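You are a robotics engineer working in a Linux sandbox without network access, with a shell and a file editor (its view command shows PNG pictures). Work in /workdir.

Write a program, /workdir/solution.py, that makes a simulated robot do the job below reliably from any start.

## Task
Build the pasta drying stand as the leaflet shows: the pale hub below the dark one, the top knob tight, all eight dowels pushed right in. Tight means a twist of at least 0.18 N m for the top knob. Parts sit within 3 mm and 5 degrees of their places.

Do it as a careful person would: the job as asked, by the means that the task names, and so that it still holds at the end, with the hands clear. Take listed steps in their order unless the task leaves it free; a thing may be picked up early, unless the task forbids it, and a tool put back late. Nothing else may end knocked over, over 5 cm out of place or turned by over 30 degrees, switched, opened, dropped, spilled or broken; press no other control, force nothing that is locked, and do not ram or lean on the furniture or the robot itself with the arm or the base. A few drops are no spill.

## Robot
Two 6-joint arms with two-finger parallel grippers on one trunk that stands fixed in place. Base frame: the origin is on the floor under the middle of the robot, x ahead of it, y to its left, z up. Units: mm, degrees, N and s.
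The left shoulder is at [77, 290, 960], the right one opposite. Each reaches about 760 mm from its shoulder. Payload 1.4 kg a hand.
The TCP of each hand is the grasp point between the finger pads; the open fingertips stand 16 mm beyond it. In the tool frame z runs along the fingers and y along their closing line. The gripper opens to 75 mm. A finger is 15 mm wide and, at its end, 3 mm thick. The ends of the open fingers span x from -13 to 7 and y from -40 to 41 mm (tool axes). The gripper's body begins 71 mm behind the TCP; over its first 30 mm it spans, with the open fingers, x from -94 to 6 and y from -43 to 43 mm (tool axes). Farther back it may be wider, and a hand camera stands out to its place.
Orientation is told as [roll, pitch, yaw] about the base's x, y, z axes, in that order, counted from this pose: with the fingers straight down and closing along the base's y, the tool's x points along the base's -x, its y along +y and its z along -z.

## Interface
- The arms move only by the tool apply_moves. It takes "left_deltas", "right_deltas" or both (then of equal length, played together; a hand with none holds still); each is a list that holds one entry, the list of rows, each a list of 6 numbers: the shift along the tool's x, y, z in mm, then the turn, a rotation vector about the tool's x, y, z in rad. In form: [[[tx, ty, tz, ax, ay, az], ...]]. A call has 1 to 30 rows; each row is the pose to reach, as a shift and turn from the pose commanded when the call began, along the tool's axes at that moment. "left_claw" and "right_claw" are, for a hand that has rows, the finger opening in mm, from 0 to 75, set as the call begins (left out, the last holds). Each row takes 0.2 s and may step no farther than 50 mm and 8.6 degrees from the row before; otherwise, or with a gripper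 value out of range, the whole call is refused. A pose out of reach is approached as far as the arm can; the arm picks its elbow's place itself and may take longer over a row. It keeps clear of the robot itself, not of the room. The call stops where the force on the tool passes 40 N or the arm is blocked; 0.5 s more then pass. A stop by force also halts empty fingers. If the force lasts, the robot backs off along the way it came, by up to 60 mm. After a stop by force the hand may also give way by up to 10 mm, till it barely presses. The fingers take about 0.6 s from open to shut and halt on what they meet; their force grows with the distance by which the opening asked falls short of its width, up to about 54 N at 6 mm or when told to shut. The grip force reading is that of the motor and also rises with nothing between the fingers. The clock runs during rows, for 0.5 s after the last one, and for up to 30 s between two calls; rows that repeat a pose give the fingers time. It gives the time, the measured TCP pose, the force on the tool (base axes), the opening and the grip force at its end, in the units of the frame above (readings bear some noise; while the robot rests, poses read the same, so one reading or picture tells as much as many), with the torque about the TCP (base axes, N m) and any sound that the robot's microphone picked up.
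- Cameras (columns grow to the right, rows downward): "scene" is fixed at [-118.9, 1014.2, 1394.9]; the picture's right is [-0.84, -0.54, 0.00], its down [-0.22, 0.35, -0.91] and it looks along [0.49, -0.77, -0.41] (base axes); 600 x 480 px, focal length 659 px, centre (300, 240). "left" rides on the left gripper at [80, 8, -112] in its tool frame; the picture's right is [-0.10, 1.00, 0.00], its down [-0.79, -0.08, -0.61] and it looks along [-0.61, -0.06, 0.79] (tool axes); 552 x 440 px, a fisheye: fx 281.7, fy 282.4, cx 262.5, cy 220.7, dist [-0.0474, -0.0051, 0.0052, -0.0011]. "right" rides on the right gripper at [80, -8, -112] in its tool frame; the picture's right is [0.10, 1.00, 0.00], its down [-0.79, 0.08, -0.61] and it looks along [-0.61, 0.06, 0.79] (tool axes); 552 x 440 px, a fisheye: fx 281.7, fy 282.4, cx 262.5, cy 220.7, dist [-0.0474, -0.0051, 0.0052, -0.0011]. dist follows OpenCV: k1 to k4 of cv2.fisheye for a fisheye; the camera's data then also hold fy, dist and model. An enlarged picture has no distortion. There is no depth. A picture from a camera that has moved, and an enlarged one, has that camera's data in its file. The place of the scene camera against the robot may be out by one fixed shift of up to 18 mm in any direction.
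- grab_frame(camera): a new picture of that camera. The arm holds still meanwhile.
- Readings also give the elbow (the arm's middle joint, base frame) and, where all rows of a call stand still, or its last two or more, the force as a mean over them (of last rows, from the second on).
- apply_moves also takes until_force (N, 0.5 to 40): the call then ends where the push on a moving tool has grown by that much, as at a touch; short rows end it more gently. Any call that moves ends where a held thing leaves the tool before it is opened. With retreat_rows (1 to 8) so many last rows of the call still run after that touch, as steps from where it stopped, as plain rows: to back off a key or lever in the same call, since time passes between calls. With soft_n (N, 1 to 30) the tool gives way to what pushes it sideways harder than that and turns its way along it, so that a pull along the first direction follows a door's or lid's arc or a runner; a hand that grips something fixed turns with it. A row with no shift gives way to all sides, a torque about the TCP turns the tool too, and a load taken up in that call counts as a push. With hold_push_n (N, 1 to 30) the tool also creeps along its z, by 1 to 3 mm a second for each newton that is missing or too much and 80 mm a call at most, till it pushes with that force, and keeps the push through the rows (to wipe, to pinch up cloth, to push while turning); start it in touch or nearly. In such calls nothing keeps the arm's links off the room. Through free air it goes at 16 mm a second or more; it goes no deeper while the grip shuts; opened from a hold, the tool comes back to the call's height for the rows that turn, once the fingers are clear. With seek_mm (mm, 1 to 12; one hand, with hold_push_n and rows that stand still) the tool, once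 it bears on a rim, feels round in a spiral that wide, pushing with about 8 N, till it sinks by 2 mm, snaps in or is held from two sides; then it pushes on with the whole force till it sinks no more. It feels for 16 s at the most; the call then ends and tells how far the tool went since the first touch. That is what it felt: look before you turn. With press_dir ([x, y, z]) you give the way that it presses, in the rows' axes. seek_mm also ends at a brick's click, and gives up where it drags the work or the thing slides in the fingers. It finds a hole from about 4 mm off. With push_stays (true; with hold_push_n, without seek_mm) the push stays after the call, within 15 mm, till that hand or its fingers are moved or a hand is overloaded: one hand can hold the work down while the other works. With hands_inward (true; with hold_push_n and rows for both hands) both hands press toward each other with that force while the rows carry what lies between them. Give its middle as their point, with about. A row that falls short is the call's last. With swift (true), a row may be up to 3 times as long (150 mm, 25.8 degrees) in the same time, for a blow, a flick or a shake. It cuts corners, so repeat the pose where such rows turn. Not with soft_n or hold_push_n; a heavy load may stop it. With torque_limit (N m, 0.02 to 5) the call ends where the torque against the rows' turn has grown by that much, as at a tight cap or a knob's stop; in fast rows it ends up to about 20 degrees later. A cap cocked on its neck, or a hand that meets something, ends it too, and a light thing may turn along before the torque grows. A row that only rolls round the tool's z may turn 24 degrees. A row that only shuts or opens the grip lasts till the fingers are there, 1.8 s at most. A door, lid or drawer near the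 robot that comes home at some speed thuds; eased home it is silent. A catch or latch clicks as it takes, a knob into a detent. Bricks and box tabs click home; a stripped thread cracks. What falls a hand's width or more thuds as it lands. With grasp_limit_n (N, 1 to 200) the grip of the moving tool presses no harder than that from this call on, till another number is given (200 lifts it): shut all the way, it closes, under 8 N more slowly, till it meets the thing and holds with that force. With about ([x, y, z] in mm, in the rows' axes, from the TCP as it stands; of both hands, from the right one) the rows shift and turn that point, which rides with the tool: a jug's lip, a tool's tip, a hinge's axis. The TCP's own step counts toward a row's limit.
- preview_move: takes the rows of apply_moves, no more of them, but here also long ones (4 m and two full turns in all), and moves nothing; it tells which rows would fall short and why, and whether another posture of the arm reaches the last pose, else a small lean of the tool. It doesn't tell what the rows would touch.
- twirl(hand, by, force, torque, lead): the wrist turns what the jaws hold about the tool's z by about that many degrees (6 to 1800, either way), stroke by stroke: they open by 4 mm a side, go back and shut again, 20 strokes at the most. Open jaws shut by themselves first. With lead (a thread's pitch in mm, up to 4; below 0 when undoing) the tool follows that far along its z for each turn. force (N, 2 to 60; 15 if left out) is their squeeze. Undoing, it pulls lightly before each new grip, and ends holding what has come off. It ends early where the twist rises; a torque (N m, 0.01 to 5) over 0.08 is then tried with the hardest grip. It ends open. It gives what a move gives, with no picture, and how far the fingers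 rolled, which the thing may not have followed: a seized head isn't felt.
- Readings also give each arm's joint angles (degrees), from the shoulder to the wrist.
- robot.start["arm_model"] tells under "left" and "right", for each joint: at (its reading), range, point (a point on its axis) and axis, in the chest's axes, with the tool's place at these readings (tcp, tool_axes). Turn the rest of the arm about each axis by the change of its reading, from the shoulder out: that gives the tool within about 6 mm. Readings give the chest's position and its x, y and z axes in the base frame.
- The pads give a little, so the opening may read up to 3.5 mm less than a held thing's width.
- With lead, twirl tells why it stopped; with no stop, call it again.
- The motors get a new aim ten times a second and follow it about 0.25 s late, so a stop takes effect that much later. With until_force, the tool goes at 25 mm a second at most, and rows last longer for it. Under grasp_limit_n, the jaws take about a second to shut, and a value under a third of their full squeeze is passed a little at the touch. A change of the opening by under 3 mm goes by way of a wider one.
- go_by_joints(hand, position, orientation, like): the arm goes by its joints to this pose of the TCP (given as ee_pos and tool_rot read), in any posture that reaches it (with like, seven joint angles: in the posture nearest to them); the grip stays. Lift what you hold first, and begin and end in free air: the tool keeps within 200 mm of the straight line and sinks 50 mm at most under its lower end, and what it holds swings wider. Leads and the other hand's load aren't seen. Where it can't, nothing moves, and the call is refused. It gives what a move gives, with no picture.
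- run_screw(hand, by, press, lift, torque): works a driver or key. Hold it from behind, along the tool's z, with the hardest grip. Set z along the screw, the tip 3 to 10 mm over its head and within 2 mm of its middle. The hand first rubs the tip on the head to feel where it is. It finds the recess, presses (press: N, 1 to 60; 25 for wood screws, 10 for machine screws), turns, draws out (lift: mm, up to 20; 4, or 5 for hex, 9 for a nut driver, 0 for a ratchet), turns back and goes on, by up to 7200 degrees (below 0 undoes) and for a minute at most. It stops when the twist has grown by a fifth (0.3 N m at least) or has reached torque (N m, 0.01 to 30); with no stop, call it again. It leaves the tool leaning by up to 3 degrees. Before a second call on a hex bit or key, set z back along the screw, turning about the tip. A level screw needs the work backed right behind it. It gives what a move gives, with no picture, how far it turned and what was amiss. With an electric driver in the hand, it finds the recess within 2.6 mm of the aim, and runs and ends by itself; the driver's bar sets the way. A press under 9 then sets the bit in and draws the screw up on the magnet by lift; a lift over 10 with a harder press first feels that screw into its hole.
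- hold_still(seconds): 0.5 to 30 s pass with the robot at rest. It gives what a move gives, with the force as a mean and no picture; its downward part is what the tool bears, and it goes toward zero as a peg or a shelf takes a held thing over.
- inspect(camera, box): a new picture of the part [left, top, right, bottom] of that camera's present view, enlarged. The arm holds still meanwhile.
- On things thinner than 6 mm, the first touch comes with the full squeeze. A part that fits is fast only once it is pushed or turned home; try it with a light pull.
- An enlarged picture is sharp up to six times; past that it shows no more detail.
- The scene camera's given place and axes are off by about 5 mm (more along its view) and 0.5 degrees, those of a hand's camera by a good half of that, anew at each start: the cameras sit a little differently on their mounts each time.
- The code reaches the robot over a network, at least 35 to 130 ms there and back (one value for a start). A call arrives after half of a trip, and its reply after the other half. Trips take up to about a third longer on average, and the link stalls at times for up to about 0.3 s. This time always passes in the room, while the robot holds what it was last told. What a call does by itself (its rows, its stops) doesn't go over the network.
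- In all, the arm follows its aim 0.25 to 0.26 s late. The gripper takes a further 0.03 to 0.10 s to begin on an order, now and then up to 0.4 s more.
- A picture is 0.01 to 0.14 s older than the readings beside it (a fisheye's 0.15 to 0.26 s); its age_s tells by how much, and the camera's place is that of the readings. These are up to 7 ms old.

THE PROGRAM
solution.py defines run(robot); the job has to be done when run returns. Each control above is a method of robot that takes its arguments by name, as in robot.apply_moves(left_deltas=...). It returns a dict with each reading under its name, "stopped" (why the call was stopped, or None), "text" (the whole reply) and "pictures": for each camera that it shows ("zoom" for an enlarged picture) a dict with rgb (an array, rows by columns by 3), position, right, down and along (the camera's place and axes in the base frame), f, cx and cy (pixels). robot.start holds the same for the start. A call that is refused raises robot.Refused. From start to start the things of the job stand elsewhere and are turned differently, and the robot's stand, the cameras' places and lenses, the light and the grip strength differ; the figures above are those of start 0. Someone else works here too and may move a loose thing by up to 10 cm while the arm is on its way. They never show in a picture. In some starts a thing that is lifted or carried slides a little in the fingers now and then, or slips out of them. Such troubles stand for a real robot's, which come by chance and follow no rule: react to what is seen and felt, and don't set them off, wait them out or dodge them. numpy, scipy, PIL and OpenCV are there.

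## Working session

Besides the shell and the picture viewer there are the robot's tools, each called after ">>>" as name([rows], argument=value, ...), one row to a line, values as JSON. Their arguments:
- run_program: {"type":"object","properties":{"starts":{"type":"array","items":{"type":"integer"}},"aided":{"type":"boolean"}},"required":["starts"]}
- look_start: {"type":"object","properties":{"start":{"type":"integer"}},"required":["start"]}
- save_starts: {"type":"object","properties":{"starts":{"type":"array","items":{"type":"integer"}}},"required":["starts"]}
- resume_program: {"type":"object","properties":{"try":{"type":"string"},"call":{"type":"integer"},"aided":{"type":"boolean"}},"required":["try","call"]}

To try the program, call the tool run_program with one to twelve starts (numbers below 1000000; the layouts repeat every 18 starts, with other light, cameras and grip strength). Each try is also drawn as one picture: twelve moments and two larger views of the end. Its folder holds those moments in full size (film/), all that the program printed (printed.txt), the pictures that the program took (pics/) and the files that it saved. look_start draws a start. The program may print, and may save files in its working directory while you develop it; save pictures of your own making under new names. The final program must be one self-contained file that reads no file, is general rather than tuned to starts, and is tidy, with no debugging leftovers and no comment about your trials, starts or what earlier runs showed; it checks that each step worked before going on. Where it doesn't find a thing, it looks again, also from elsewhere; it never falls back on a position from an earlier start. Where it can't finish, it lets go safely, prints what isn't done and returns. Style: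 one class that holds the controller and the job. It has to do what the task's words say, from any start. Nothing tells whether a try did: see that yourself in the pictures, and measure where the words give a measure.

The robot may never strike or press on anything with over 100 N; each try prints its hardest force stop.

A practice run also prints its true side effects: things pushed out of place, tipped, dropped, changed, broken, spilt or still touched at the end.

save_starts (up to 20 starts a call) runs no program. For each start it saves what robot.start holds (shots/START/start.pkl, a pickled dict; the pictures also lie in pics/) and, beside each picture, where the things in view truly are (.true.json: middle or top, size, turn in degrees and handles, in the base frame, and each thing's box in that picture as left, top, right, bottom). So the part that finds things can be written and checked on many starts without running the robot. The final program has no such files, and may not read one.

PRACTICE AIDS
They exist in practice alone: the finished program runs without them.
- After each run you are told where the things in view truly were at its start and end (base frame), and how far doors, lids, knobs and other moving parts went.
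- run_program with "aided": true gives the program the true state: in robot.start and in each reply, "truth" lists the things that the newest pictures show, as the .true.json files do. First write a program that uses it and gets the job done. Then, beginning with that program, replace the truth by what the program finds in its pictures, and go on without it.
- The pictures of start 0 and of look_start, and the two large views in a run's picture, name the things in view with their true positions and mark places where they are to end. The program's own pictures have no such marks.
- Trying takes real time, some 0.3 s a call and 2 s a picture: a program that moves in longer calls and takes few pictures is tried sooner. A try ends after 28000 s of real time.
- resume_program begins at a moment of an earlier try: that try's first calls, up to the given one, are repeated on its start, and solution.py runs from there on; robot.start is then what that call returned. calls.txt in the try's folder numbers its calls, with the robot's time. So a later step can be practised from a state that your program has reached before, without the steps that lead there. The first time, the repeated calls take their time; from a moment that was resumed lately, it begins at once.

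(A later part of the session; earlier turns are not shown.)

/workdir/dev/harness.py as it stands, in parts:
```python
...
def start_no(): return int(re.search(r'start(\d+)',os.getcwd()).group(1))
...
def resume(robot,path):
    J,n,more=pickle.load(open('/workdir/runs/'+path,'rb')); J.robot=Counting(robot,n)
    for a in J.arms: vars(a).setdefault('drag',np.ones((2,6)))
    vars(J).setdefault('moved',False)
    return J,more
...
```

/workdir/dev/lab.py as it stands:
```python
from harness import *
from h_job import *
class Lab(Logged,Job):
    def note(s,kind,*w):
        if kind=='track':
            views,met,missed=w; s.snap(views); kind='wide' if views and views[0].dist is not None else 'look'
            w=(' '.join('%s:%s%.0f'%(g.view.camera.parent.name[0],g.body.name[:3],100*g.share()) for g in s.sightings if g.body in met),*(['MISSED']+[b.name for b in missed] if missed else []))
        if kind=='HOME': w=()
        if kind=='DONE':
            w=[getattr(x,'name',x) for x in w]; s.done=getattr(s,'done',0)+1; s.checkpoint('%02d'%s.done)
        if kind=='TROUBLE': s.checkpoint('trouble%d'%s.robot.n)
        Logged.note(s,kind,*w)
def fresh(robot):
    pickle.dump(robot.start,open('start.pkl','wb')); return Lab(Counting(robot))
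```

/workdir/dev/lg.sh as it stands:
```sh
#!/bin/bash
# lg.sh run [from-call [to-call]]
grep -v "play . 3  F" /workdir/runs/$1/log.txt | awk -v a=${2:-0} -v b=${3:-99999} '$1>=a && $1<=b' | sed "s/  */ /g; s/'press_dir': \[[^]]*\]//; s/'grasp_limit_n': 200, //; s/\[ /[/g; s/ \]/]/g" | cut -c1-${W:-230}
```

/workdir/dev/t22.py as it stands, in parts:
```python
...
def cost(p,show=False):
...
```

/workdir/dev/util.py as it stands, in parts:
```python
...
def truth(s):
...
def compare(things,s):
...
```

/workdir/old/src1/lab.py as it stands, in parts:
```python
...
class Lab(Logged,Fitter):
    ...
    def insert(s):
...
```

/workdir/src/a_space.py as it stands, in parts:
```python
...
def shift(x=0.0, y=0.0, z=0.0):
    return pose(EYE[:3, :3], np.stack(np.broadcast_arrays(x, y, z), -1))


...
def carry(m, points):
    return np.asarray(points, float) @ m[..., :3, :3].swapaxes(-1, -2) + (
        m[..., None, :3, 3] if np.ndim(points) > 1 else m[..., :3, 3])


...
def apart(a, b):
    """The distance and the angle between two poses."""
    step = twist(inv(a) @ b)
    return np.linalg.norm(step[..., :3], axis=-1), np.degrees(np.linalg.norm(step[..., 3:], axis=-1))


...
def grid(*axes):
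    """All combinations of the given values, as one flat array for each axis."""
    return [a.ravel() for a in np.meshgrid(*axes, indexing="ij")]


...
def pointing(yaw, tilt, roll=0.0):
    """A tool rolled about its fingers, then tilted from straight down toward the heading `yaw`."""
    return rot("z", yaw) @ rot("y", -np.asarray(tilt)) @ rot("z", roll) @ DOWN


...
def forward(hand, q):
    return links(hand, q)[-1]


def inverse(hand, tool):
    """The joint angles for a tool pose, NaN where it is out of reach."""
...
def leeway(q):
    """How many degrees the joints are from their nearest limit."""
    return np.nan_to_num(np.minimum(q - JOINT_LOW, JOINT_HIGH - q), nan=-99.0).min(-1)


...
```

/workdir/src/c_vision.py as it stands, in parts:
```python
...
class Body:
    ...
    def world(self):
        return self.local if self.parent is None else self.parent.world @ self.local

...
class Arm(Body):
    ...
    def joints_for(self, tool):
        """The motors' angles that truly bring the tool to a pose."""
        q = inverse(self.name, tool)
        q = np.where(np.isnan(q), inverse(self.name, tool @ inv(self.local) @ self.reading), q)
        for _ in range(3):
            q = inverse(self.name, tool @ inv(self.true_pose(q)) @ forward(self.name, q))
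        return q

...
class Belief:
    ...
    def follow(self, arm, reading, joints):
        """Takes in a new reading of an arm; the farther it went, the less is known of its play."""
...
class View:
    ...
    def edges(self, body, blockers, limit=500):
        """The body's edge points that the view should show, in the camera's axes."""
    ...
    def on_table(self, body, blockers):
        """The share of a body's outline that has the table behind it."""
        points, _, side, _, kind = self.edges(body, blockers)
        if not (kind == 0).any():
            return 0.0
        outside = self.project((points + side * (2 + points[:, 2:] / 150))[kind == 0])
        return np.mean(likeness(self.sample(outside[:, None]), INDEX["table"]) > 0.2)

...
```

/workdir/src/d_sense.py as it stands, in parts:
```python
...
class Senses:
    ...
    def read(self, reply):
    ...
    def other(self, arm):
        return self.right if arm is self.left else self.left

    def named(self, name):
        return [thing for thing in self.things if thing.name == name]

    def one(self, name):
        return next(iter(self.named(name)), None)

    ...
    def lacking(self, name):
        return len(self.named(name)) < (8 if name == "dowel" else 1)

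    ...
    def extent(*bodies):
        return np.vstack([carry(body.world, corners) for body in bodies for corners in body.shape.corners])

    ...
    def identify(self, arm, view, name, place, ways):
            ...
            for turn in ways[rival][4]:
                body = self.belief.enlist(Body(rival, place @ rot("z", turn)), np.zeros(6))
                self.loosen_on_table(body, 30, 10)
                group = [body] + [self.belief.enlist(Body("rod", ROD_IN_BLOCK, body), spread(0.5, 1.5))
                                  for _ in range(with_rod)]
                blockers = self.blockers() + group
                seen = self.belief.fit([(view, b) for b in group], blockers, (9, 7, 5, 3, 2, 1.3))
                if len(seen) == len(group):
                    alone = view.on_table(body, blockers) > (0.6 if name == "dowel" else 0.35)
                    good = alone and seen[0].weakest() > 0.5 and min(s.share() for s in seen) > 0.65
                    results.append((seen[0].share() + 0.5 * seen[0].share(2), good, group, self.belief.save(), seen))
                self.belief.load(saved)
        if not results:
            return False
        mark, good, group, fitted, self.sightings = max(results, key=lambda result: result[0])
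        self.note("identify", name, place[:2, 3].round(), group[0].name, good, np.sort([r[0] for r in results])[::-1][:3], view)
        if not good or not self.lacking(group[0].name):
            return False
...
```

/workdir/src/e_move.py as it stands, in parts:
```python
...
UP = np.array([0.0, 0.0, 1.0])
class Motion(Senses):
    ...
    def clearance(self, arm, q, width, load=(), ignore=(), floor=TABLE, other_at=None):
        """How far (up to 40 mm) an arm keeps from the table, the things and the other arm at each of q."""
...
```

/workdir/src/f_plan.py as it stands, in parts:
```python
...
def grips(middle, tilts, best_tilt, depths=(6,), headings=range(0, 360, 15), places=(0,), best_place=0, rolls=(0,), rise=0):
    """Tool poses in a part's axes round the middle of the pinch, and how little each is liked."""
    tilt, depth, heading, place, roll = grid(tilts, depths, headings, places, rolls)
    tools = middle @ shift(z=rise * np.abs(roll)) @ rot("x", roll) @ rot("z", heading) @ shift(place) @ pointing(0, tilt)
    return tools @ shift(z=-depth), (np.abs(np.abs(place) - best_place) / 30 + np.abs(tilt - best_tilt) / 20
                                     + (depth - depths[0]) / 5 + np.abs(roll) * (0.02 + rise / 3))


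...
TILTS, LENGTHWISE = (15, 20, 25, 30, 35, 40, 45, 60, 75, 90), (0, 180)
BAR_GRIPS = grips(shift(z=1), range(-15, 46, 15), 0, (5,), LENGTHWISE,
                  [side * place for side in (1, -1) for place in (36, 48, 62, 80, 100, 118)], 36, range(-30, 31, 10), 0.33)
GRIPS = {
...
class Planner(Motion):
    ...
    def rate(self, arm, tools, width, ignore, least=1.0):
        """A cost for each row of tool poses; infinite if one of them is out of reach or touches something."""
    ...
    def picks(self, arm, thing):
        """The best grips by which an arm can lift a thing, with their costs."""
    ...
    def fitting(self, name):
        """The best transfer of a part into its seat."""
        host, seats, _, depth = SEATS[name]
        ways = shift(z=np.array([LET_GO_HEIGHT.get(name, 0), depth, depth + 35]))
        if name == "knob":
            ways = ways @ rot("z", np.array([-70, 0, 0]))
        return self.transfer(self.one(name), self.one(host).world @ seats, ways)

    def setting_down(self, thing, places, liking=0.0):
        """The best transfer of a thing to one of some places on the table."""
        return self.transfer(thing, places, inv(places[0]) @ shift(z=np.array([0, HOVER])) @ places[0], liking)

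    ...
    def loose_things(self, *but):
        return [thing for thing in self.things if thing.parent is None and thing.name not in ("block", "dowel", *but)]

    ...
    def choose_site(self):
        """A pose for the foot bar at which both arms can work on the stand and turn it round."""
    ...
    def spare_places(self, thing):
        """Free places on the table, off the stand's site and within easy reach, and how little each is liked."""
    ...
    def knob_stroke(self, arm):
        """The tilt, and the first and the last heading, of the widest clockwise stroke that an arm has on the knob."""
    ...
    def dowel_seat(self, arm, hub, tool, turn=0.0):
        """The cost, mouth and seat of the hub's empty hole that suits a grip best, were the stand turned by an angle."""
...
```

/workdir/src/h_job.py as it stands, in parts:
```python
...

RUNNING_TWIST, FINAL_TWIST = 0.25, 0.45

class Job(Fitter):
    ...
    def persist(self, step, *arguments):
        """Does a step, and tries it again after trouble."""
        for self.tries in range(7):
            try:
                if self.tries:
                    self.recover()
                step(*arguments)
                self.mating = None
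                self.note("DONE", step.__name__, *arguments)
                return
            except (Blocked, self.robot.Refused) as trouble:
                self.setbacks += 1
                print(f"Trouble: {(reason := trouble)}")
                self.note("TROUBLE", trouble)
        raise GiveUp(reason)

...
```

```bash
cd /workdir; cat > dev/mont.py <<'E'
import sys,cv2,numpy as np,glob
# mont.py out cols files...
out,cols=sys.argv[1],int(sys.argv[2]); H=int(__import__('os').environ.get('H',420))
ims=[]
for f in sys.argv[3:]:
    i=cv2.imread(f); i=cv2.resize(i,(i.shape[1]*H//i.shape[0],H),interpolation=cv2.INTER_AREA); cv2.putText(i,'/'.join(f.split('/')[-2:])[4:],(3,14),0,.45,(0,255,255),1); ims.append(i)
rows=[np.hstack(ims[i:i+cols]) for i in range(0,len(ims),cols)]
W=max(r.shape[1] for r in rows)
cv2.imwrite(out,np.vstack([np.pad(r,((0,0),(0,W-r.shape[1]),(0,0))) for r in rows]))
E
grep -h "identify dowel" runs/032_start0/log.txt runs/032_start5/log.txt runs/032_start14/log.txt; python3 dev/mont.py v/a.jpg 3 runs/032_start1/z075id.jpg runs/032_start1/z088id.jpg runs/032_start1/z053id.jpg runs/032_start1/z032.jpg runs/032_start1/z110.jpg runs/032_start1/z107.jpg
```

```text
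17 10.1 identify dowel [427. 360.] dowel True [0.99]
30 20.3 identify dowel [505. 339.] dowel True [0.99]
31 20.3 identify dowel [463. 348.] dowel True [0.99]
32 20.3 identify dowel [424. 363.] dowel True [1.]
43 30.3 identify dowel [670. 300.] dowel True [0.99]
44 30.3 identify dowel [628. 309.] dowel True [0.98]
45 30.3 identify dowel [589. 324.] dowel True [0.99]
46 30.3 identify dowel [547. 327.] dowel False [0.99]
53 39.2 identify dowel [553. 327.] dowel False [0.95]
68 61.7 identify dowel [712. 282.] dowel True [0.83]
69 61.7 identify dowel [550. 327.] dowel False [0.97]
70 61.7 identify dowel [568. 315.] dowel False [0.41]
74 66.7 identify dowel [607. 105.] dowel False [0.5]
75 66.7 identify dowel [712.  21.] dowel True [1.]
36 20.2 identify dowel [496. 453.] dowel True [0.92]
37 20.2 identify dowel [454. 444.] dowel True [0.98]
38 20.2 identify dowel [373. 429.] dowel True [0.99]
39 20.2 identify dowel [331. 420.] dowel True [0.96]
46 29.4 identify dowel [538. 459.] dowel True [0.83]
53 37.2 identify dowel [580. 471.] dowel True [0.96]
54 37.2 identify dowel [415. 438.] dowel False [0.96]
55 37.2 identify dowel [436. 432.] dowel False [0.32]
75 66.0 identify dowel [289. 411.] dowel True [0.97]
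76 66.0 identify dowel [415. 438.] dowel False [0.97]
110 118.9 identify dowel [415. 438.] dowel False [0.99]
17 10.8 identify dowel [454. 306.] dowel True [0.98]
18 10.8 identify dowel [409. 306.] dowel False [0.29]
19 10.8 identify dowel [364. 309.] dowel False [0.45]
20 10.8 identify dowel [550. 357.] dowel False [0.42]
38 22.4 identify dowel [385. 303.] dowel True [0.98]
39 22.4 identify dowel [343. 306.] dowel True [1.]
49 33.5 identify dowel [637. 288.] dowel True [0.99]
50 33.5 identify dowel [595. 291.] dowel True [0.99]
51 33.5 identify dowel [553. 294.] dowel True [1.]
52 33.5 identify dowel [511. 297.] dowel True [1.]
59 42.9 identify dowel [472. 297.] dowel False [0.96]
70 60.7 identify dowel [427. 300.] dowel True [1.]
71 60.7 identify dowel [385. 303.] dowel True [1.]
72 60.7 identify dowel [340. 306.] dowel True [1.]
76 66.8 identify dowel [487. 315.] dowel False [0.34]
83 75.6 identify dowel [472. 294.] dowel False [1.]
91 85.1 identify dowel [430. 249.] dowel False [0.48]
104 103.6 identify dowel [ 484. -237.] dowel False [0.51]
105 103.6 identify dowel [ 580. -234.] dowel False [0.24]
110 112.8 identify dowel [553. 288.] dowel True [0.97]
111 112.8 identify dowel [466. 294.] dowel False [0.99]
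112 112.8 identify dowel [487. 267.] dowel False [0.33]
113 112.8 identify dowel [466. 294.] dowel False [0.99]
114 112.8 identify dowel [487. 267.] dowel False [0.32]
126 134.8 identify dowel [472. 297.] dowel False [0.95]
```

View /workdir/v/a.jpg

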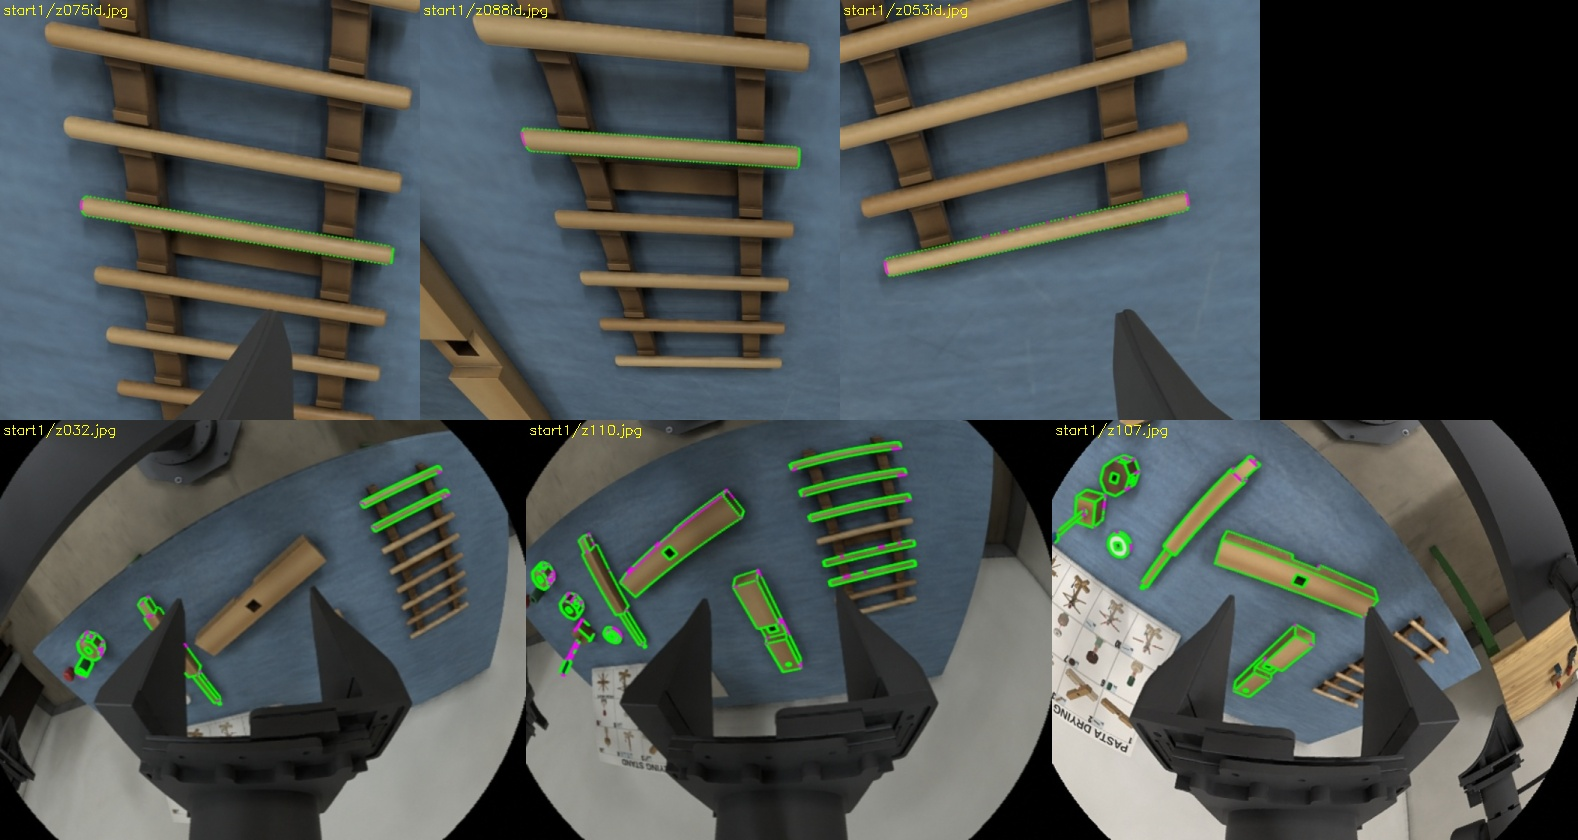

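```bash
cd /workdir; python3 dev/mont.py v/a.jpg 3 runs/032_start0/z075id.jpg runs/032_start0/z073.jpg runs/032_start0/z068id.jpg;  W=200 dev/lg.sh 032_start0 | grep -v play; grep -h question runs/032_start{5,14}/log.txt
```

```text
13 10.1 wide 
14 10.1 identify spacer [541. -129.] spacer True [1.5 1.5 1.49]
15 10.1 identify post [453. 410.] post False [0.21]
16 10.1 identify pale [469. 144.] pale False [0.3 0.27 0.25]
17 10.1 identify dowel [427. 360.] dowel True [0.99]
20 14.3 wide r:spa89
21 14.3 identify knob [385. -405.] knob True [0.93]
22 14.3 identify disc [499. -441.] disc True [1.49 1.46 1.46]
23 14.3 identify dark [484. -339.] dark False [1.09 1.08 0.67]
24 14.3 identify post [461. 132.] post False [0.36]
25 14.3 identify foot [568. 150.] foot True [1.43 1.21 0.9]
26 14.3 identify pale [394. -291.] pale True [1.49 1.49 1.06]
29 20.3 wide l:kno100 l:foo98 l:pal85 MISSED dowel
30 20.3 identify dowel [505. 339.] dowel True [0.99]
31 20.3 identify dowel [463. 348.] dowel True [0.99]
32 20.3 identify dowel [424. 363.] dowel True [1.]
32 20.3 question dowel [423.78 358.75] bare False found True
33 20.3 identify dark [481. -339.] dark True [1.5 1.49 1.49]
36 26.1 wide r:spa96 r:kno95 r:dis68 r:foo88 r:pal87 r:dar100
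37 26.1 identify post [720. -164.] post False [0.15]
38 26.1 identify cross [682. -39.] cross True [1.49 0.84 0.79]
41 30.3 wide l:spa97 l:kno95 l:foo98 l:pal78 l:dow96 l:dow78 l:dow88 l:dar96 l:cro92
42 30.3 identify post [413. -225.] post True [0.9]
43 30.3 identify dowel [670. 300.] dowel True [0.99]
44 30.3 identify dowel [628. 309.] dowel True [0.98]
45 30.3 identify dowel [589. 324.] dowel True [0.99]
46 30.3 identify dowel [547. 327.] dowel False [0.99]
49 35.1 wide r:spa100 r:kno100 r:dis75 r:foo93 r:pal98 r:dar88 r:cro97 r:pos82
52 39.2 wide l:spa88 l:foo90 l:dow98 l:dow95 l:dow97 l:cro95 l:dow96 l:dow92
53 39.2 identify dowel [553. 327.] dowel False [0.95]
56 43.4 wide r:spa98 r:kno100 r:dis81 r:foo70 r:pal78 r:dar89 r:cro96 r:pos79
59 48.0 wide l:spa97 l:kno94 l:dis63 l:foo99 l:pal90 l:dar95 l:cro92 l:pos92 MISSED dowel dowel dowel
59 48.0 question dowel [671.77 295.57] bare False found False
59 48.0 question dowel [630.87 306.25] bare False found False
59 48.0 question dowel [590.25 317.11] bare False found False
60 48.0 identify block [718. -285.] block True [1.48]
64 57.7 wide r:spa100 r:foo97 r:cro97 r:pos60 r:blo92 r:rod77
67 61.7 wide l:spa97 l:foo95 l:dow97 l:dow64 l:cro94 l:pos89 l:dow65 l:dow89 l:dow96 l:blo86 MISSED rod
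68 61.7 identify dowel [712. 282.] dowel True [0.83]
69 61.7 identify dowel [550. 327.] dowel False [0.97]
70 61.7 identify dowel [568. 315.] dowel False [0.41]
73 66.7 wide r:spa100 r:dis77 r:foo87 r:dar100 r:cro93 r:pos80 r:blo84 r:rod75
74 66.7 identify dowel [607. 105.] dowel False [0.5]
75 66.7 identify dowel [712. 21.] dowel True [1.]
75 66.7 CHECKPOINT 01
75 66.7 DONE first_look
75 66.7 RESULT spa(-1,-2|0) dis(-1,-1|0) foo(0,-1|0) pal(-1,-1|-1) dow(1,0|0) dow(1,0|0) dow(1,1|0) dar(-2,-1|-1) cro(-0,-2|0) pos(-2,-2|0) dow(2,-1|0) dow(1,-0|0) dow(1,-0|0) blo(-1,-1|0) rod(-1,-2|0
34 20.2 question disc [ 434.37 -424.57] bare False found True
52 37.2 question cross [358.83 132.25] bare False found False
74 66.0 question cross [358.99 132.13] bare False found False
33 22.4 question knob [ 338.23 -462.53] bare False found False
65 52.0 question block [ 586.36 -332.45] bare False found False
70 60.7 question dowel [426.83 300.54] bare False found True
71 60.7 question dowel [384.84 303.61] bare False found True
72 60.7 question dowel [342.68 306.56] bare False found True
72 60.7 question block [ 586.39 -332.24] bare False found False
75 66.8 question block [ 586.39 -332.41] bare False found False
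82 75.6 question foot [493.72 -78.2 ] bare False found False
87 80.2 question disc [ 353.03 -178.13] bare False found False
94 89.7 question block [ 585.74 -333.05] bare False found False
103 103.6 question disc [ 352.61 -178.34] bare False found False
103 103.6 question pale [ 332.21 -381.62] bare False found False
112 112.8 question dowel [553.02 290.82] bare False found True
122 130.5 question dowel [426.31 300.14] bare False found False
122 130.5 question dowel [384.21 303.08] bare False found False
122 130.5 question dowel [342.05 306.15] bare False found False
```

View /workdir/v/a.jpg

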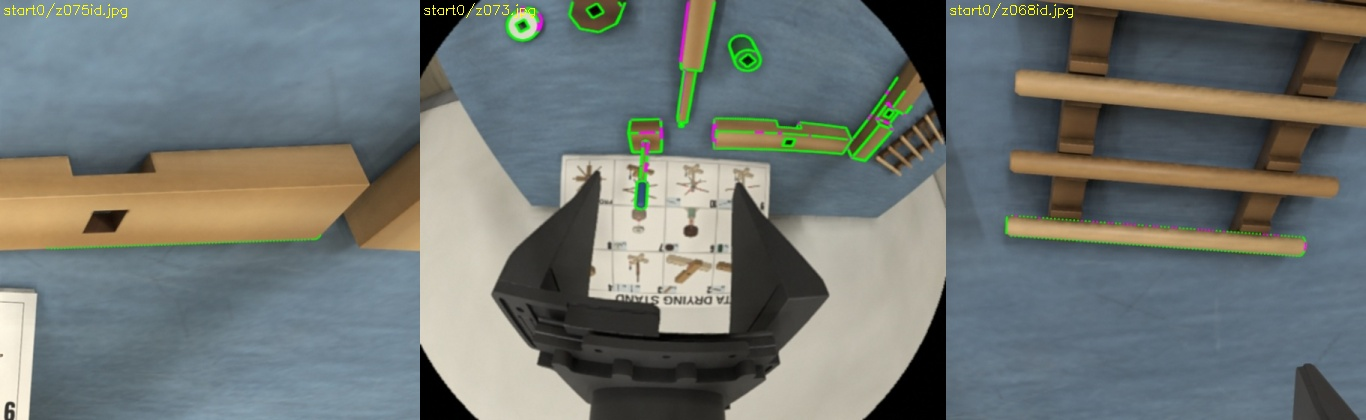

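```bash
cd /workdir; python3 - <<'E'
import re
p='src/d_sense.py'; s=open(p).read()
s=s.replace('''                    alone = view.on_table(body, blockers) > (0.6 if name == "dowel" else 0.35)
''','''                    alone = view.on_table(body, blockers) > 0.35 and seen[0].count > 0.65 * len(view.edges(body, [])[0])
''')
open(p,'w').write(s)
E
cat dev/blind.py; cat > dev/plan.py <<'E'
from lab import *
import harness,glob
harness.RECORD=False
class Dummy:
    start=None; Refused=Exception
os.makedirs('/tmp/start0',exist_ok=True); os.chdir('/tmp/start0')
def yaw(m): return np.degrees(np.arctan2(m[1,0],m[0,0]))
for path in sys.argv[1:]:
    s,_=resume(Dummy(),path+'/ck_01.pkl'); t=time.process_time()
    for a in s.arms: s.belief.follow(a,forward(a.name,a.rest),a.rest)
    foot=s.one('foot'); site=s.site=s.choose_site(); t1=time.process_time()-t
    print(path,'foot',foot.world[:2,3].round(),round(yaw(foot.world)),'site',site[:2,3].round(),round(yaw(site)),'cpu %.0f'%t1,'leaflets',[s.extent(f)[:,:2].min(0).round() for f in s.fixtures if f.name=='leaflet'],'table',s.table.corners[0][:,:2].min(0),s.table.corners[0][:,:2].max(0))
    out=[]
    def aside(th):
        places,l=s.spare_places(th); c,arm,g,j=s.setting_down(th,places,l)
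        out.append('ASIDE %s %s %.1f'%(th.name,arm and arm.name[0],c))
        if arm: th.local=places[j]; out.append(str(places[j][:2,3].round()))
    def room(name,place,*but):
        for _ in range(3):
            loose=s.loose_things('foot',*but); gaps=s.room(SHAPES[name],place,loose)
            if gaps.min()<10: aside(loose[gaps.argmin()])
    if np.greater(apart(foot.world,site),(8,6)).any():
        room('foot',site)
        if s.setting_down(foot,site[None])[0]>5: aside(foot)
        c,arm,g,j=s.setting_down(foot,site[None]); out.append('foot %s %.1f'%(arm and arm.name[0],c)); foot.local=site
    for name,(host,seats,mouth,depth) in SEATS.items():
        if name=='cross': room(name,s.one(host).world@seats[0],name)
        c,arm,g,j=s.fitting(name)
        if name!='rod' and c>(4.5 if name=='cross' else 99):
            aside(s.one(name)); c,arm,g,j=s.fitting(name)
        out.append('%s %s %.1f'%(name,arm and arm.name[0],c))
        th=s.one(name); th.parent,th.local=s.one(host),seats[j or 0]
    print('   ',' | '.join(out))
    print('    stroke',s.knob_stroke(s.right),'dowel picks',[round(float(c[0]),1) if len(c) else None for d in sorted(s.named('dowel'),key=lambda d:d.world[0,3]) for _,c in [s.picks(s.left,d)]])
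    tool=GRIPS["dowel"][0][GRIPS["dowel"][1].argmin()]
    for hub in ('pale','dark'): print('    seats',np.array([s.dowel_seat(s.left,s.one(hub),tool,-t)[0] for t in range(0,90,15)]).round(1))
    print('    cpu %.0f'%(time.process_time()-t))
E
cd dev; python3 -W ignore plan.py 032_start0 032_start1 032_start5 032_start14
```

```text
from harness import *
import harness
harness.RECORD=False
class Blind:
    """kinematic stand-in: no physics, grey pictures"""
    Refused=type('Refused',(Exception,),{})
    def __init__(s,k):
        s.start=pickle.load(open(f'/workdir/shots/{k}/start.pkl','rb')); s.r=dict(s.start,text='',stopped=None); s.t=0
        s.T={h:pose(Rotation.from_euler('xyz',s.r[h+'_tool_rot'],degrees=True).as_matrix(),s.r[h+'_ee_pos'])@DOWN for h in SIDE}; s.hook=None
    def reply(s,stopped=None):
        r=dict(s.r,t=s.t,stopped=stopped)
        for h,T in s.T.items():
            q=inverse(h,T); assert leeway(q)>-0.5,(h,q); q=q+[0,.15,.1,0,0,0]; T=forward(h,q)
            r[h+'_ee_pos']=T[:3,3]; r[h+'_tool_rot']=Rotation.from_matrix((T@DOWN)[:3,:3]).as_euler('xyz',degrees=True); r[h+'_joint angles']=np.insert(q,2,0); r[h+'_mean force']=[0,0,0]
        return r
    def apply_moves(s,**o):
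        n=0
        for h in SIDE:
            if h+'_claw' in o: assert 0<=o[h+'_claw']<=75; s.r[h+'_gripper_width']=o[h+'_claw']
            if h+'_deltas' in o:
                P=untwist(np.array(o[h+'_deltas'][0])); n=len(P); assert 1<=n<=30
                mm,deg=apart(np.concatenate([EYE[None],P[:-1]]),P); assert mm.max()<=50 and deg.max()<=8.6,(mm.max(),deg.max())
                s.T[h]=s.T[h]@P[-1]
        s.t+=n*.2+.6
        return s.reply(s.hook(s,o) if s.hook else None)
    def go_by_joints(s,hand,position,orientation):
        s.T[hand]=pose(Rotation.from_euler('xyz',orientation,degrees=True).as_matrix(),position)@DOWN; s.t+=1; return s.reply()
    def hold_still(s,seconds): s.t+=seconds; return s.reply()
    def grab_frame(s,camera): return dict(s.reply(),pictures={camera:s.start['pictures'][camera]})
    def inspect(s,camera,box): return dict(s.reply(),pictures={'zoom':s.start['pictures'][camera]})
032_start0 foot [567. 142.] -180 site [460. -30.] 75 cpu 6 leaflets [array([ 784., -459.])] table [ 322. -630.] [877. 576.]
    foot l 1.7 | ASIDE cross None inf | cross None inf | post r 2.6 | rod r 2.8 | pale r 1.4 | spacer r 1.8 | dark r 1.3 | disc r 2.7 | knob r 1.1
    stroke (44, np.int64(50), np.int64(-50)) dowel picks [0.4, 0.4, 0.4, 0.5, 0.7, 1.0, 2.2, 2.0]
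    seats [1.4 1.4 1.3 1.3 1.3 1.2]
    seats [1.5 1.6 1.6 1.7 1.8 1.8]
    cpu 8
032_start1 foot [659. 211.] 7 site [385. -45.] -75 cpu 1 leaflets [array([ 775., -321.])] table [ 238. -546.] [877. 687.]
    ASIDE post r 6.7 | [ 337. -480.] | foot l 2.3 | cross l 1.3 | post r 1.5 | rod r 0.6 | pale r 1.4 | spacer r 1.6 | dark r 1.1 | disc r 2.4 | knob r 1.0
    stroke (38, np.int64(50), np.int64(-50)) dowel picks [0.6, 0.6, 0.6, 0.6, 0.6, 0.9, 1.2]
    seats [1.  1.2 1.2 1.3 1.5 1.1]
    seats [1.8 1.9 1.7 1.4 1.6 1.6]
    cpu 3
032_start5 foot [426. -43.] -178 site [415. -45.] 60 cpu 1 leaflets [array([ 607., -399.])] table [ 178. -627.] [877. 672.]
    ASIDE post r 5.4 | [ 241. -480.] | foot l 1.1 | cross l 2.0 | post r 1.0 | rod r 1.4 | pale l 1.5 | spacer l 1.9 | dark r 1.3 | disc r 2.6 | knob r 1.3
    stroke (38, np.int64(50), np.int64(-50)) dowel picks [0.5, 0.5, 0.5, 0.5, 0.5, 0.5, 0.7]
    seats [1.4 1.3 1.2 1.3 1.2 1.3]
    seats [1.6 1.7 1.7 1.8 1.9 1.6]
    cpu 3
032_start14 foot [493. -78.] 71 site [415. -15.] 15 cpu 9 leaflets [array([ 742., -525.])] table [ 271. -681.] [877. 552.]
    foot r 1.0 | cross l 1.9 | post r 3.0 | rod r 1.5 | pale r 1.5 | spacer r 1.8 | dark r 1.3 | disc l 2.6 | knob r 1.1
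    stroke (38, np.int64(50), np.int64(-50)) dowel picks [0.7, 0.6, 0.6, 0.6, 0.6, 0.7, 1.0]
    seats [1.2 1.2 1.3 1.4 1.3 1.2]
    seats [1.9 1.9 1.6 1.6 1.7 1.8]
    cpu 11
```

```bash
cd /workdir/dev; cat > t24.py <<'E'
from lab import *
import harness
harness.RECORD=False
class Dummy:
    start=None; Refused=Exception
os.chdir('/tmp/start0')
s,_=resume(Dummy(),'032_start0/ck_01.pkl')
for a in s.arms: s.belief.follow(a,forward(a.name,a.rest),a.rest)
s.things=[t for t in s.things if not (t.name=='dowel' and t.world[1,3]<100)]
s.fixtures=[f for f in s.fixtures if f.parent is None or f.parent in s.things]
c=s.one('cross')
tilt,depth,heading,place,roll=grid(range(-15,61,15),(5,),(0,180),[sd*p for sd in(1,-1) for p in (36,48,62,80,100,118)],range(-50,51,10))
tools=shift(z=1)@shift(z=.33*np.abs(roll))@rot('x',roll)@rot('z',heading)@shift(place)@pointing(0,tilt)@shift(z=-depth)
for arm in s.arms:
    print(arm.name,s.picks(arm,c)[1][:5])
    T=shift(z=np.array([0,20,45]))@(c.world@tools)[:,None]
    q=arm.joints_for(T); lw=leeway(q).min(1); cost=s.rate(arm,T,66,(c,s.other(arm)))
    for r in (0,10,20,30,40,50):
        k=np.flatnonzero(np.abs(roll)==r); k=k[np.argsort(-lw[k])][:4]
        for i in k:
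            if lw[i]>-5: print(r,tilt[i],heading[i],place[i],roll[i],'lw %.1f'%lw[i],'cost %.1f'%cost[i],q[i,0].round(),'tipz',carry(T[i,0],FINGERTIPS*[1,35,1])[:,2].min().round(1))
E
python3 -W ignore t24.py
```

```text
left []
10 60 180 -118 -10 lw 9.4 cost inf [ 11.  86.  26.  31.  38. -59.] tipz 742.3
20 60 180 -100 -20 lw 33.6 cost inf [ 13.  76.  50.   8.  42. -59.] tipz 740.2
20 60 180 -118 -20 lw 33.0 cost inf [ 11.  74.  53.   8.  41. -61.] tipz 740.2
20 60 180 -80 -20 lw 29.1 cost inf [ 15.  78.  45.   9.  44. -57.] tipz 740.2
20 45 180 -118 -20 lw 28.7 cost inf [ 15.  73.  46.  21.  57. -63.] tipz 739.0
30 45 180 -118 -30 lw 48.5 cost inf [ 16.  66.  65.   2.  60. -65.] tipz 737.7
30 45 180 -100 -30 lw 45.0 cost inf [ 18.  68.  61.   3.  62. -64.] tipz 737.7
30 45 180 -80 -30 lw 40.4 cost inf [ 20.  70.  57.   5.  63. -62.] tipz 737.7
30 60 180 -62 -30 lw 39.9 cost inf [ 17.  74.  56.  -7.  48. -59.] tipz 738.8
40 45 180 -80 -40 lw 51.7 cost inf [ 21.  66.  70. -12.  67. -65.] tipz 737.3
40 30 180 -118 -40 lw 51.6 cost inf [ 22.  63.  72.  -5.  81. -66.] tipz 736.9
40 45 180 -100 -40 lw 51.4 cost inf [ 19.  64.  74. -14.  65. -67.] tipz 737.2
40 30 180 -100 -40 lw 51.3 cost inf [ 24.  65.  68.  -3.  83. -65.] tipz 736.9
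50 15 180 -118 -50 lw 51.4 cost inf [ 28.  65.  72. -10. 103. -67.] tipz 737.8
50 15 180 -100 -50 lw 50.7 cost inf [ 29.  67.  67.  -7. 104. -66.] tipz 737.8
50 30 180 -80 -50 lw 50.4 cost inf [ 27.  65.  73. -18.  88. -68.] tipz 737.5
50 30 180 -62 -50 lw 50.4 cost inf [ 28.  68.  69. -15.  90. -67.] tipz 737.5
right []
30 30 0 -100 -30 lw 17.4 cost inf [ 11.  76.  38.  33.  63. -89.] tipz 737.4
30 15 0 -118 -30 lw 17.2 cost inf [ 14.  75.  38.  34.  79. -87.] tipz 737.8
30 30 0 -118 -30 lw 17.1 cost inf [  9.  76.  37.  34.  62. -91.] tipz 737.4
30 0 180 118 -30 lw 17.1 cost inf [ 9. 76. 38. 35. 92. 89.] tipz 738.9
40 15 0 -36 -40 lw 36.7 cost inf [ 22.  70.  55.  12.  86. -81.] tipz 737.3
40 15 0 -48 -40 lw 35.8 cost inf [ 21.  69.  57.  11.  85. -82.] tipz 737.3
40 0 0 -100 -40 lw 35.3 cost inf [ 20.  70.  54.  15.  99. -83.] tipz 738.3
40 15 0 -62 -40 lw 34.7 cost inf [ 20.  68.  59.  10.  84. -83.] tipz 737.3
50 30 0 80 -50 lw 39.7 cost inf [ 30.  73.  57.  -7.  79. -78.] tipz 737.5
50 15 0 36 -50 lw 39.6 cost inf [ 30.  71.  58.  -3.  94. -78.] tipz 737.8
50 15 0 48 -50 lw 39.1 cost inf [ 31.  73.  55.  -1.  95. -78.] tipz 737.8
50 30 0 62 -50 lw 38.7 cost inf [ 28.  71.  61.  -9.  77. -79.] tipz 737.5
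```

```bash
cd /workdir/dev; cat > t24.py <<'E'
from lab import *
import harness
harness.RECORD=False
class Dummy:
    start=None; Refused=Exception
os.chdir('/tmp/start0')
s,_=resume(Dummy(),'032_start0/ck_01.pkl')
for a in s.arms: s.belief.follow(a,forward(a.name,a.rest),a.rest)
s.things=[t for t in s.things if not (t.name=='dowel' and t.world[1,3]<100)]
s.fixtures=[f for f in s.fixtures if f.parent is None or f.parent in s.things]
c=s.one('cross'); s.one('foot').local=shift(460,-30,755)@rot('z',75)
tilt,depth,heading,place,roll=grid(range(-15,61,5),(5,),(0,180),[sd*p for sd in(1,-1) for p in (36,48,62,80,100,118)],range(-25,26,5))
tools=shift(z=1)@shift(z=.4*np.abs(roll))@rot('x',roll)@rot('z',heading)@shift(place)@pointing(0,tilt)@shift(z=-depth)
for arm in s.arms:
    print(arm.name,s.picks(arm,c)[1][:5])
    T=shift(z=np.array([0,20,45]))@(c.world@tools)[:,None]
    q=arm.joints_for(T); lw=leeway(q).min(1); cost=s.rate(arm,T,66,(c,s.other(arm)))
    for r in (10,15,20,25):
        k=np.flatnonzero((np.abs(roll)==r)&(lw>2)); 
        if not len(k): continue
        gap=s.clearance(arm,q[k],66,ignore=(c,s.other(arm)),floor=TABLE-8).min(1); o=np.argsort(-gap)[:6]
        for i,g in zip(k[o],gap[o]):
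            print(r,tilt[i],heading[i],place[i],roll[i],'lw %.1f'%lw[i],'cost %.1f gap %.1f'%(cost[i],g),q[i,0].round(),'tipz',carry(T[i,0],FINGERTIPS*[1,35,1])[:,2].min().round(1))
# hook reach
for arm,y in ((s.left,70),(s.right,-150)):
  for t in (20,25,30,35,40,45):
    print(arm.name,t,[int(max([x for x in range(600,850,2) if leeway(inverse(arm.name,shift(x,y,755)@pointing(yw,t)@shift(z=-16)))>3],default=0)) for yw in (-30,-15,0,15,30)])
E
python3 -W ignore t24.py; python3 - <<'E'
import sys; sys.path.insert(0,'/workdir/dev')
from util import *
for k in range(18):
    T={b.name:b for b in truth(k)}
    f=lambda n:'%s(%4.0f,%4.0f,%4.0f)'%(n[:2],*T[n].world[:2,3],np.degrees(np.arctan2(T[n].world[1,0],T[n].world[0,0]))) if n in T else ''
    print(k,*[f(n) for n in ('foot','cross','post','rod','pale','dark','spacer','disc')])
E
```

```text
left []
10 60 180 -118 -10 lw 9.4 cost inf gap -20.6 [ 11.  86.  26.  31.  38. -59.] tipz 743.0
15 45 180 -118 -15 lw 8.2 cost 1.3 gap 7.4 [ 15.  81.  29.  35.  55. -62.] tipz 741.0
15 55 180 -80 -15 lw 8.2 cost 1.9 gap 3.6 [ 16.  85.  26.  27.  47. -57.] tipz 741.7
15 50 180 -118 -15 lw 17.5 cost inf gap -5.2 [ 13.  79.  36.  29.  50. -62.] tipz 741.3
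15 50 180 -100 -15 lw 9.2 cost inf gap -5.6 [ 15.  82.  29.  31.  51. -60.] tipz 741.3
15 60 180 -80 -15 lw 16.5 cost inf gap -9.1 [ 15.  83.  32.  19.  42. -55.] tipz 742.2
15 55 180 -100 -15 lw 17.9 cost inf gap -9.9 [ 14.  81.  35.  24.  46. -59.] tipz 741.7
20 50 180 -62 -20 lw 13.0 cost 0.9 gap 9.4 [ 19.  82.  31.  23.  55. -58.] tipz 740.7
20 50 180 -80 -20 lw 21.7 cost 0.7 gap 9.4 [ 17.  78.  39.  20.  54. -59.] tipz 740.7
20 45 180 -80 -20 lw 14.3 cost 0.9 gap 9.1 [ 19.  80.  33.  26.  59. -60.] tipz 740.4
20 45 180 -118 -20 lw 28.6 cost 0.7 gap 9.1 [ 15.  73.  46.  22.  57. -63.] tipz 740.4
20 40 180 -100 -20 lw 15.9 cost 0.8 gap 8.9 [ 18.  77.  36.  29.  63. -61.] tipz 740.2
20 40 180 -118 -20 lw 23.4 cost 0.7 gap 8.9 [ 17.  74.  42.  26.  62. -63.] tipz 740.2
25 -15 0 100 -25 lw 4.2 cost 1.9 gap 9.1 [ 18.  75.  42.  33.  87. 114.] tipz 740.8
25 -15 0 118 -25 lw 5.7 cost 1.5 gap 9.1 [ 16.  72.  48.  30.  87. 112.] tipz 740.8
25 -10 0 100 -25 lw 3.0 cost 2.5 gap 9.1 [ 19.  77.  36.  38.  93. 115.] tipz 740.9
25 -10 0 118 -25 lw 4.5 cost 1.8 gap 9.1 [ 17.  73.  44.  34.  92. 114.] tipz 740.9
25 -5 0 118 -25 lw 3.1 cost 2.4 gap 9.0 [ 19.  75.  37.  40.  97. 115.] tipz 741.0
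25 50 180 -36 -25 lw 17.6 cost 0.8 gap 8.9 [ 22.  81.  34.  16.  58. -57.] tipz 740.3
right []
left 20 [0, 0, 0, 0, 0]
left 25 [614, 614, 610, 600, 0]
left 30 [638, 638, 632, 618, 0]
left 35 [660, 662, 654, 638, 612]
left 40 [682, 684, 676, 656, 626]
left 45 [702, 704, 696, 674, 640]
right 20 [604, 612, 618, 618, 618]
right 25 [620, 632, 640, 642, 640]
right 30 [636, 652, 662, 664, 662]
right 35 [652, 672, 684, 688, 682]
right 40 [668, 692, 704, 708, 702]
right 45 [684, 710, 724, 728, 722]
0 fo( 567, 143,-180) cr( 686, -41, -83) po( 413,-223,  -1) ro( 718,-283,-176) pa( 396,-293, -86) da( 485,-339, -63) sp( 537,-162,  55) di( 495,-442,  15)
1 fo( 657, 210,   7) cr( 436,  95, -71) po( 373, -76,  -6) ro( 561,-275,-165) pa( 367,-268,-178) da( 476,-239, 100) sp( 400,-342, -50) di( 601,-187, 124)
2 fo( 547,  51,-115) cr( 501, 231,   3) po( 465,-185,  14) ro( 503,-366,-149) pa( 392,-294, 171) da( 512,-270, -60) sp( 383, -64,-140) di( 653,-380,  57)
3 fo( 442,  62, 168) cr( 540, 191,-178) po( 402,-179,   5) ro( 498,-385,-143) pa( 360,-260, 176) da( 460,-286,-110) sp( 538, -57,  47) di( 552,-274,-120)
4 fo( 323, 139, 105) cr( 614, 360,  84) po( 255, -48, -14) ro( 480,-221, 165) pa( 268,-206, 115) da( 368,-236,  83) sp( 479, 147,-103) di( 491,-309, 165)
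5 fo( 428, -43,-178) cr( 359, 132,-103) po( 296,-120,  -2) ro( 451,-319,-166) pa( 296,-216,-161) da( 444,-207, -89) sp( 311,-306,-117) di( 435,-425, 147)
6 fo( 357,  34, 108) cr( 626, 103, -19) po( 340,-153,   0) ro( 547,-321, 144) pa( 296,-240, -87) da( 448,-312, -99) sp( 638, -79,-158) di( 504, -34, 109)
7 fo( 385,  23, -39) cr( 647,  41, -64) po( 283,-166,   6) ro( 488,-349, 175) pa( 312,-293,  79) da( 427,-240,-122) sp( 351,-376, -87) di( 516,-230,-168)
8 fo( 373,  22,  88) cr( 631,  76,-114) po( 340,-175,   4) ro( 530,-349,-169) pa( 379,-247, -94) da( 471,-268,-101) sp( 491,   4,-138) di( 585,-464,  66)
9 fo( 607, 104, 115) cr( 354, 108,  50) po( 270,-189,   3) ro( 531,-313, 171) pa( 239,-254,-107) da( 366,-305, -78) sp( 493,  46, 155) di( 419, -56,  90)
10 fo( 485, -80,   8) cr( 579,  78, 175) po( 276,-238,   1) ro( 458,-413, 165) pa( 248,-351, -64) da( 379,-319, -98) sp( 545,-324, 136) di( 356,-409,  67)
11 fo( 476,  99, -59) cr( 595, 278, 174) po( 381,-136,  14) ro( 570,-278, 179) pa( 375,-232,-169) da( 479,-227,   8) sp( 543,-355, -16) di( 667,-256,  36)
12 fo( 645,  80,-166) cr( 510, 205,  -9) po( 388,-178,  -2) ro( 569,-326,-141) pa( 335,-289, 106) da( 463,-268, -96) sp( 408,  81,-166) di( 537, -53,-101)
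13 fo( 515, 151,  32) cr( 325,  94,  80) po( 292,-105,  -1) ro( 583,-283, 150) pa( 312,-201, 141) da( 451,-207,  34) sp( 511, -21,-110) di( 590, -31, 155)
14 fo( 493, -77,  71) cr( 455, 130,   7) po( 407,-269,   4) ro( 586,-332, 164) pa( 332,-381, -58) da( 433,-390,-107) sp( 488,-520, -27) di( 353,-177,  44)
15 fo( 364, -76, -86) cr( 518, -54, -96) po( 288,-246,  -5) ro( 573,-334, 142) pa( 293,-365, -10) da( 401,-361, -43) sp( 655,-258,  47) di( 522,-492,  34)
16 fo( 534,-100,  -8) cr( 461, 114,  -3) po( 340,-233,  13) ro( 532,-461, 169) pa( 291,-400,  77) da( 409,-301,  99) sp( 476,-383,  65) di( 295,-103, -86)
17 fo( 351, 187, -16) cr( 579, 191, -90) po( 249, -65,   2) ro( 437,-268,-176) pa( 325,-250, -88) da( 394,-160, -87) sp( 276,-156, 130) di( 337,  15,-121)
```

```bash
cd /workdir; python3 - <<'E'
p='src/f_plan.py'; s=open(p).read()
s=s.replace('''BAR_GRIPS = grips(shift(z=1), range(-15, 46, 15), 0, (5,), LENGTHWISE,
                  [side * place for side in (1, -1) for place in (36, 48, 62, 80, 100, 118)], 36, range(-30, 31, 10), 0.33)''',
'''BAR_GRIPS = grips(shift(z=1), (-15, 0, 15, 30, 40, 50), 0, (5,), LENGTHWISE,
                  [side * place for side in (1, -1) for place in (36, 48, 62, 80, 100, 118)], 36, range(-20, 21, 10), 0.4)''')
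open(p,'w').write(s)
E
cd dev; python3 -W ignore plan.py 032_start0 | head -2; cd ..; cat > solution.py <<'E'
import sys; sys.path.insert(0,'/workdir/dev')
from lab import *
def run(robot):
    s=fresh(robot); t=time.process_time()
    try:
        s.persist(s.first_look)
        s.note('RESULT',compare(s.things,start_no()),'lacking',[n for n in LYING if s.lacking(n)],'cpu %.0f'%(time.process_time()-t))
        s.persist(s.lay_foot)
        for name in ('cross','post','rod'): s.persist(s.fit,name)
    except GiveUp as e: print('GIVE UP',e)
E
sed -i 's/for self.tries in range(7):/for self.tries in range(ATTEMPTS):/; s/^RUNNING_TWIST, FINAL_TWIST = 0.25, 0.45/RUNNING_TWIST, FINAL_TWIST = 0.25, 0.45\nATTEMPTS = 3/' src/h_job.py; (sleep 240; top -b -n 3 -d 5 | grep -A8 "PID" > /tmp/top.txt) >/dev/null 2>&1 &
```

```text
032_start0 foot [567. 142.] -180 site [460. -30.] 75 cpu 7 leaflets [array([ 784., -459.])] table [ 322. -630.] [877. 576.]
    foot l 1.7 | ASIDE cross l 12.8 | [462. 168.] | cross l 2.0 | post r 2.6 | rod r 2.8 | pale r 1.4 | spacer r 1.8 | dark r 1.3 | disc r 2.7 | knob r 1.1
```

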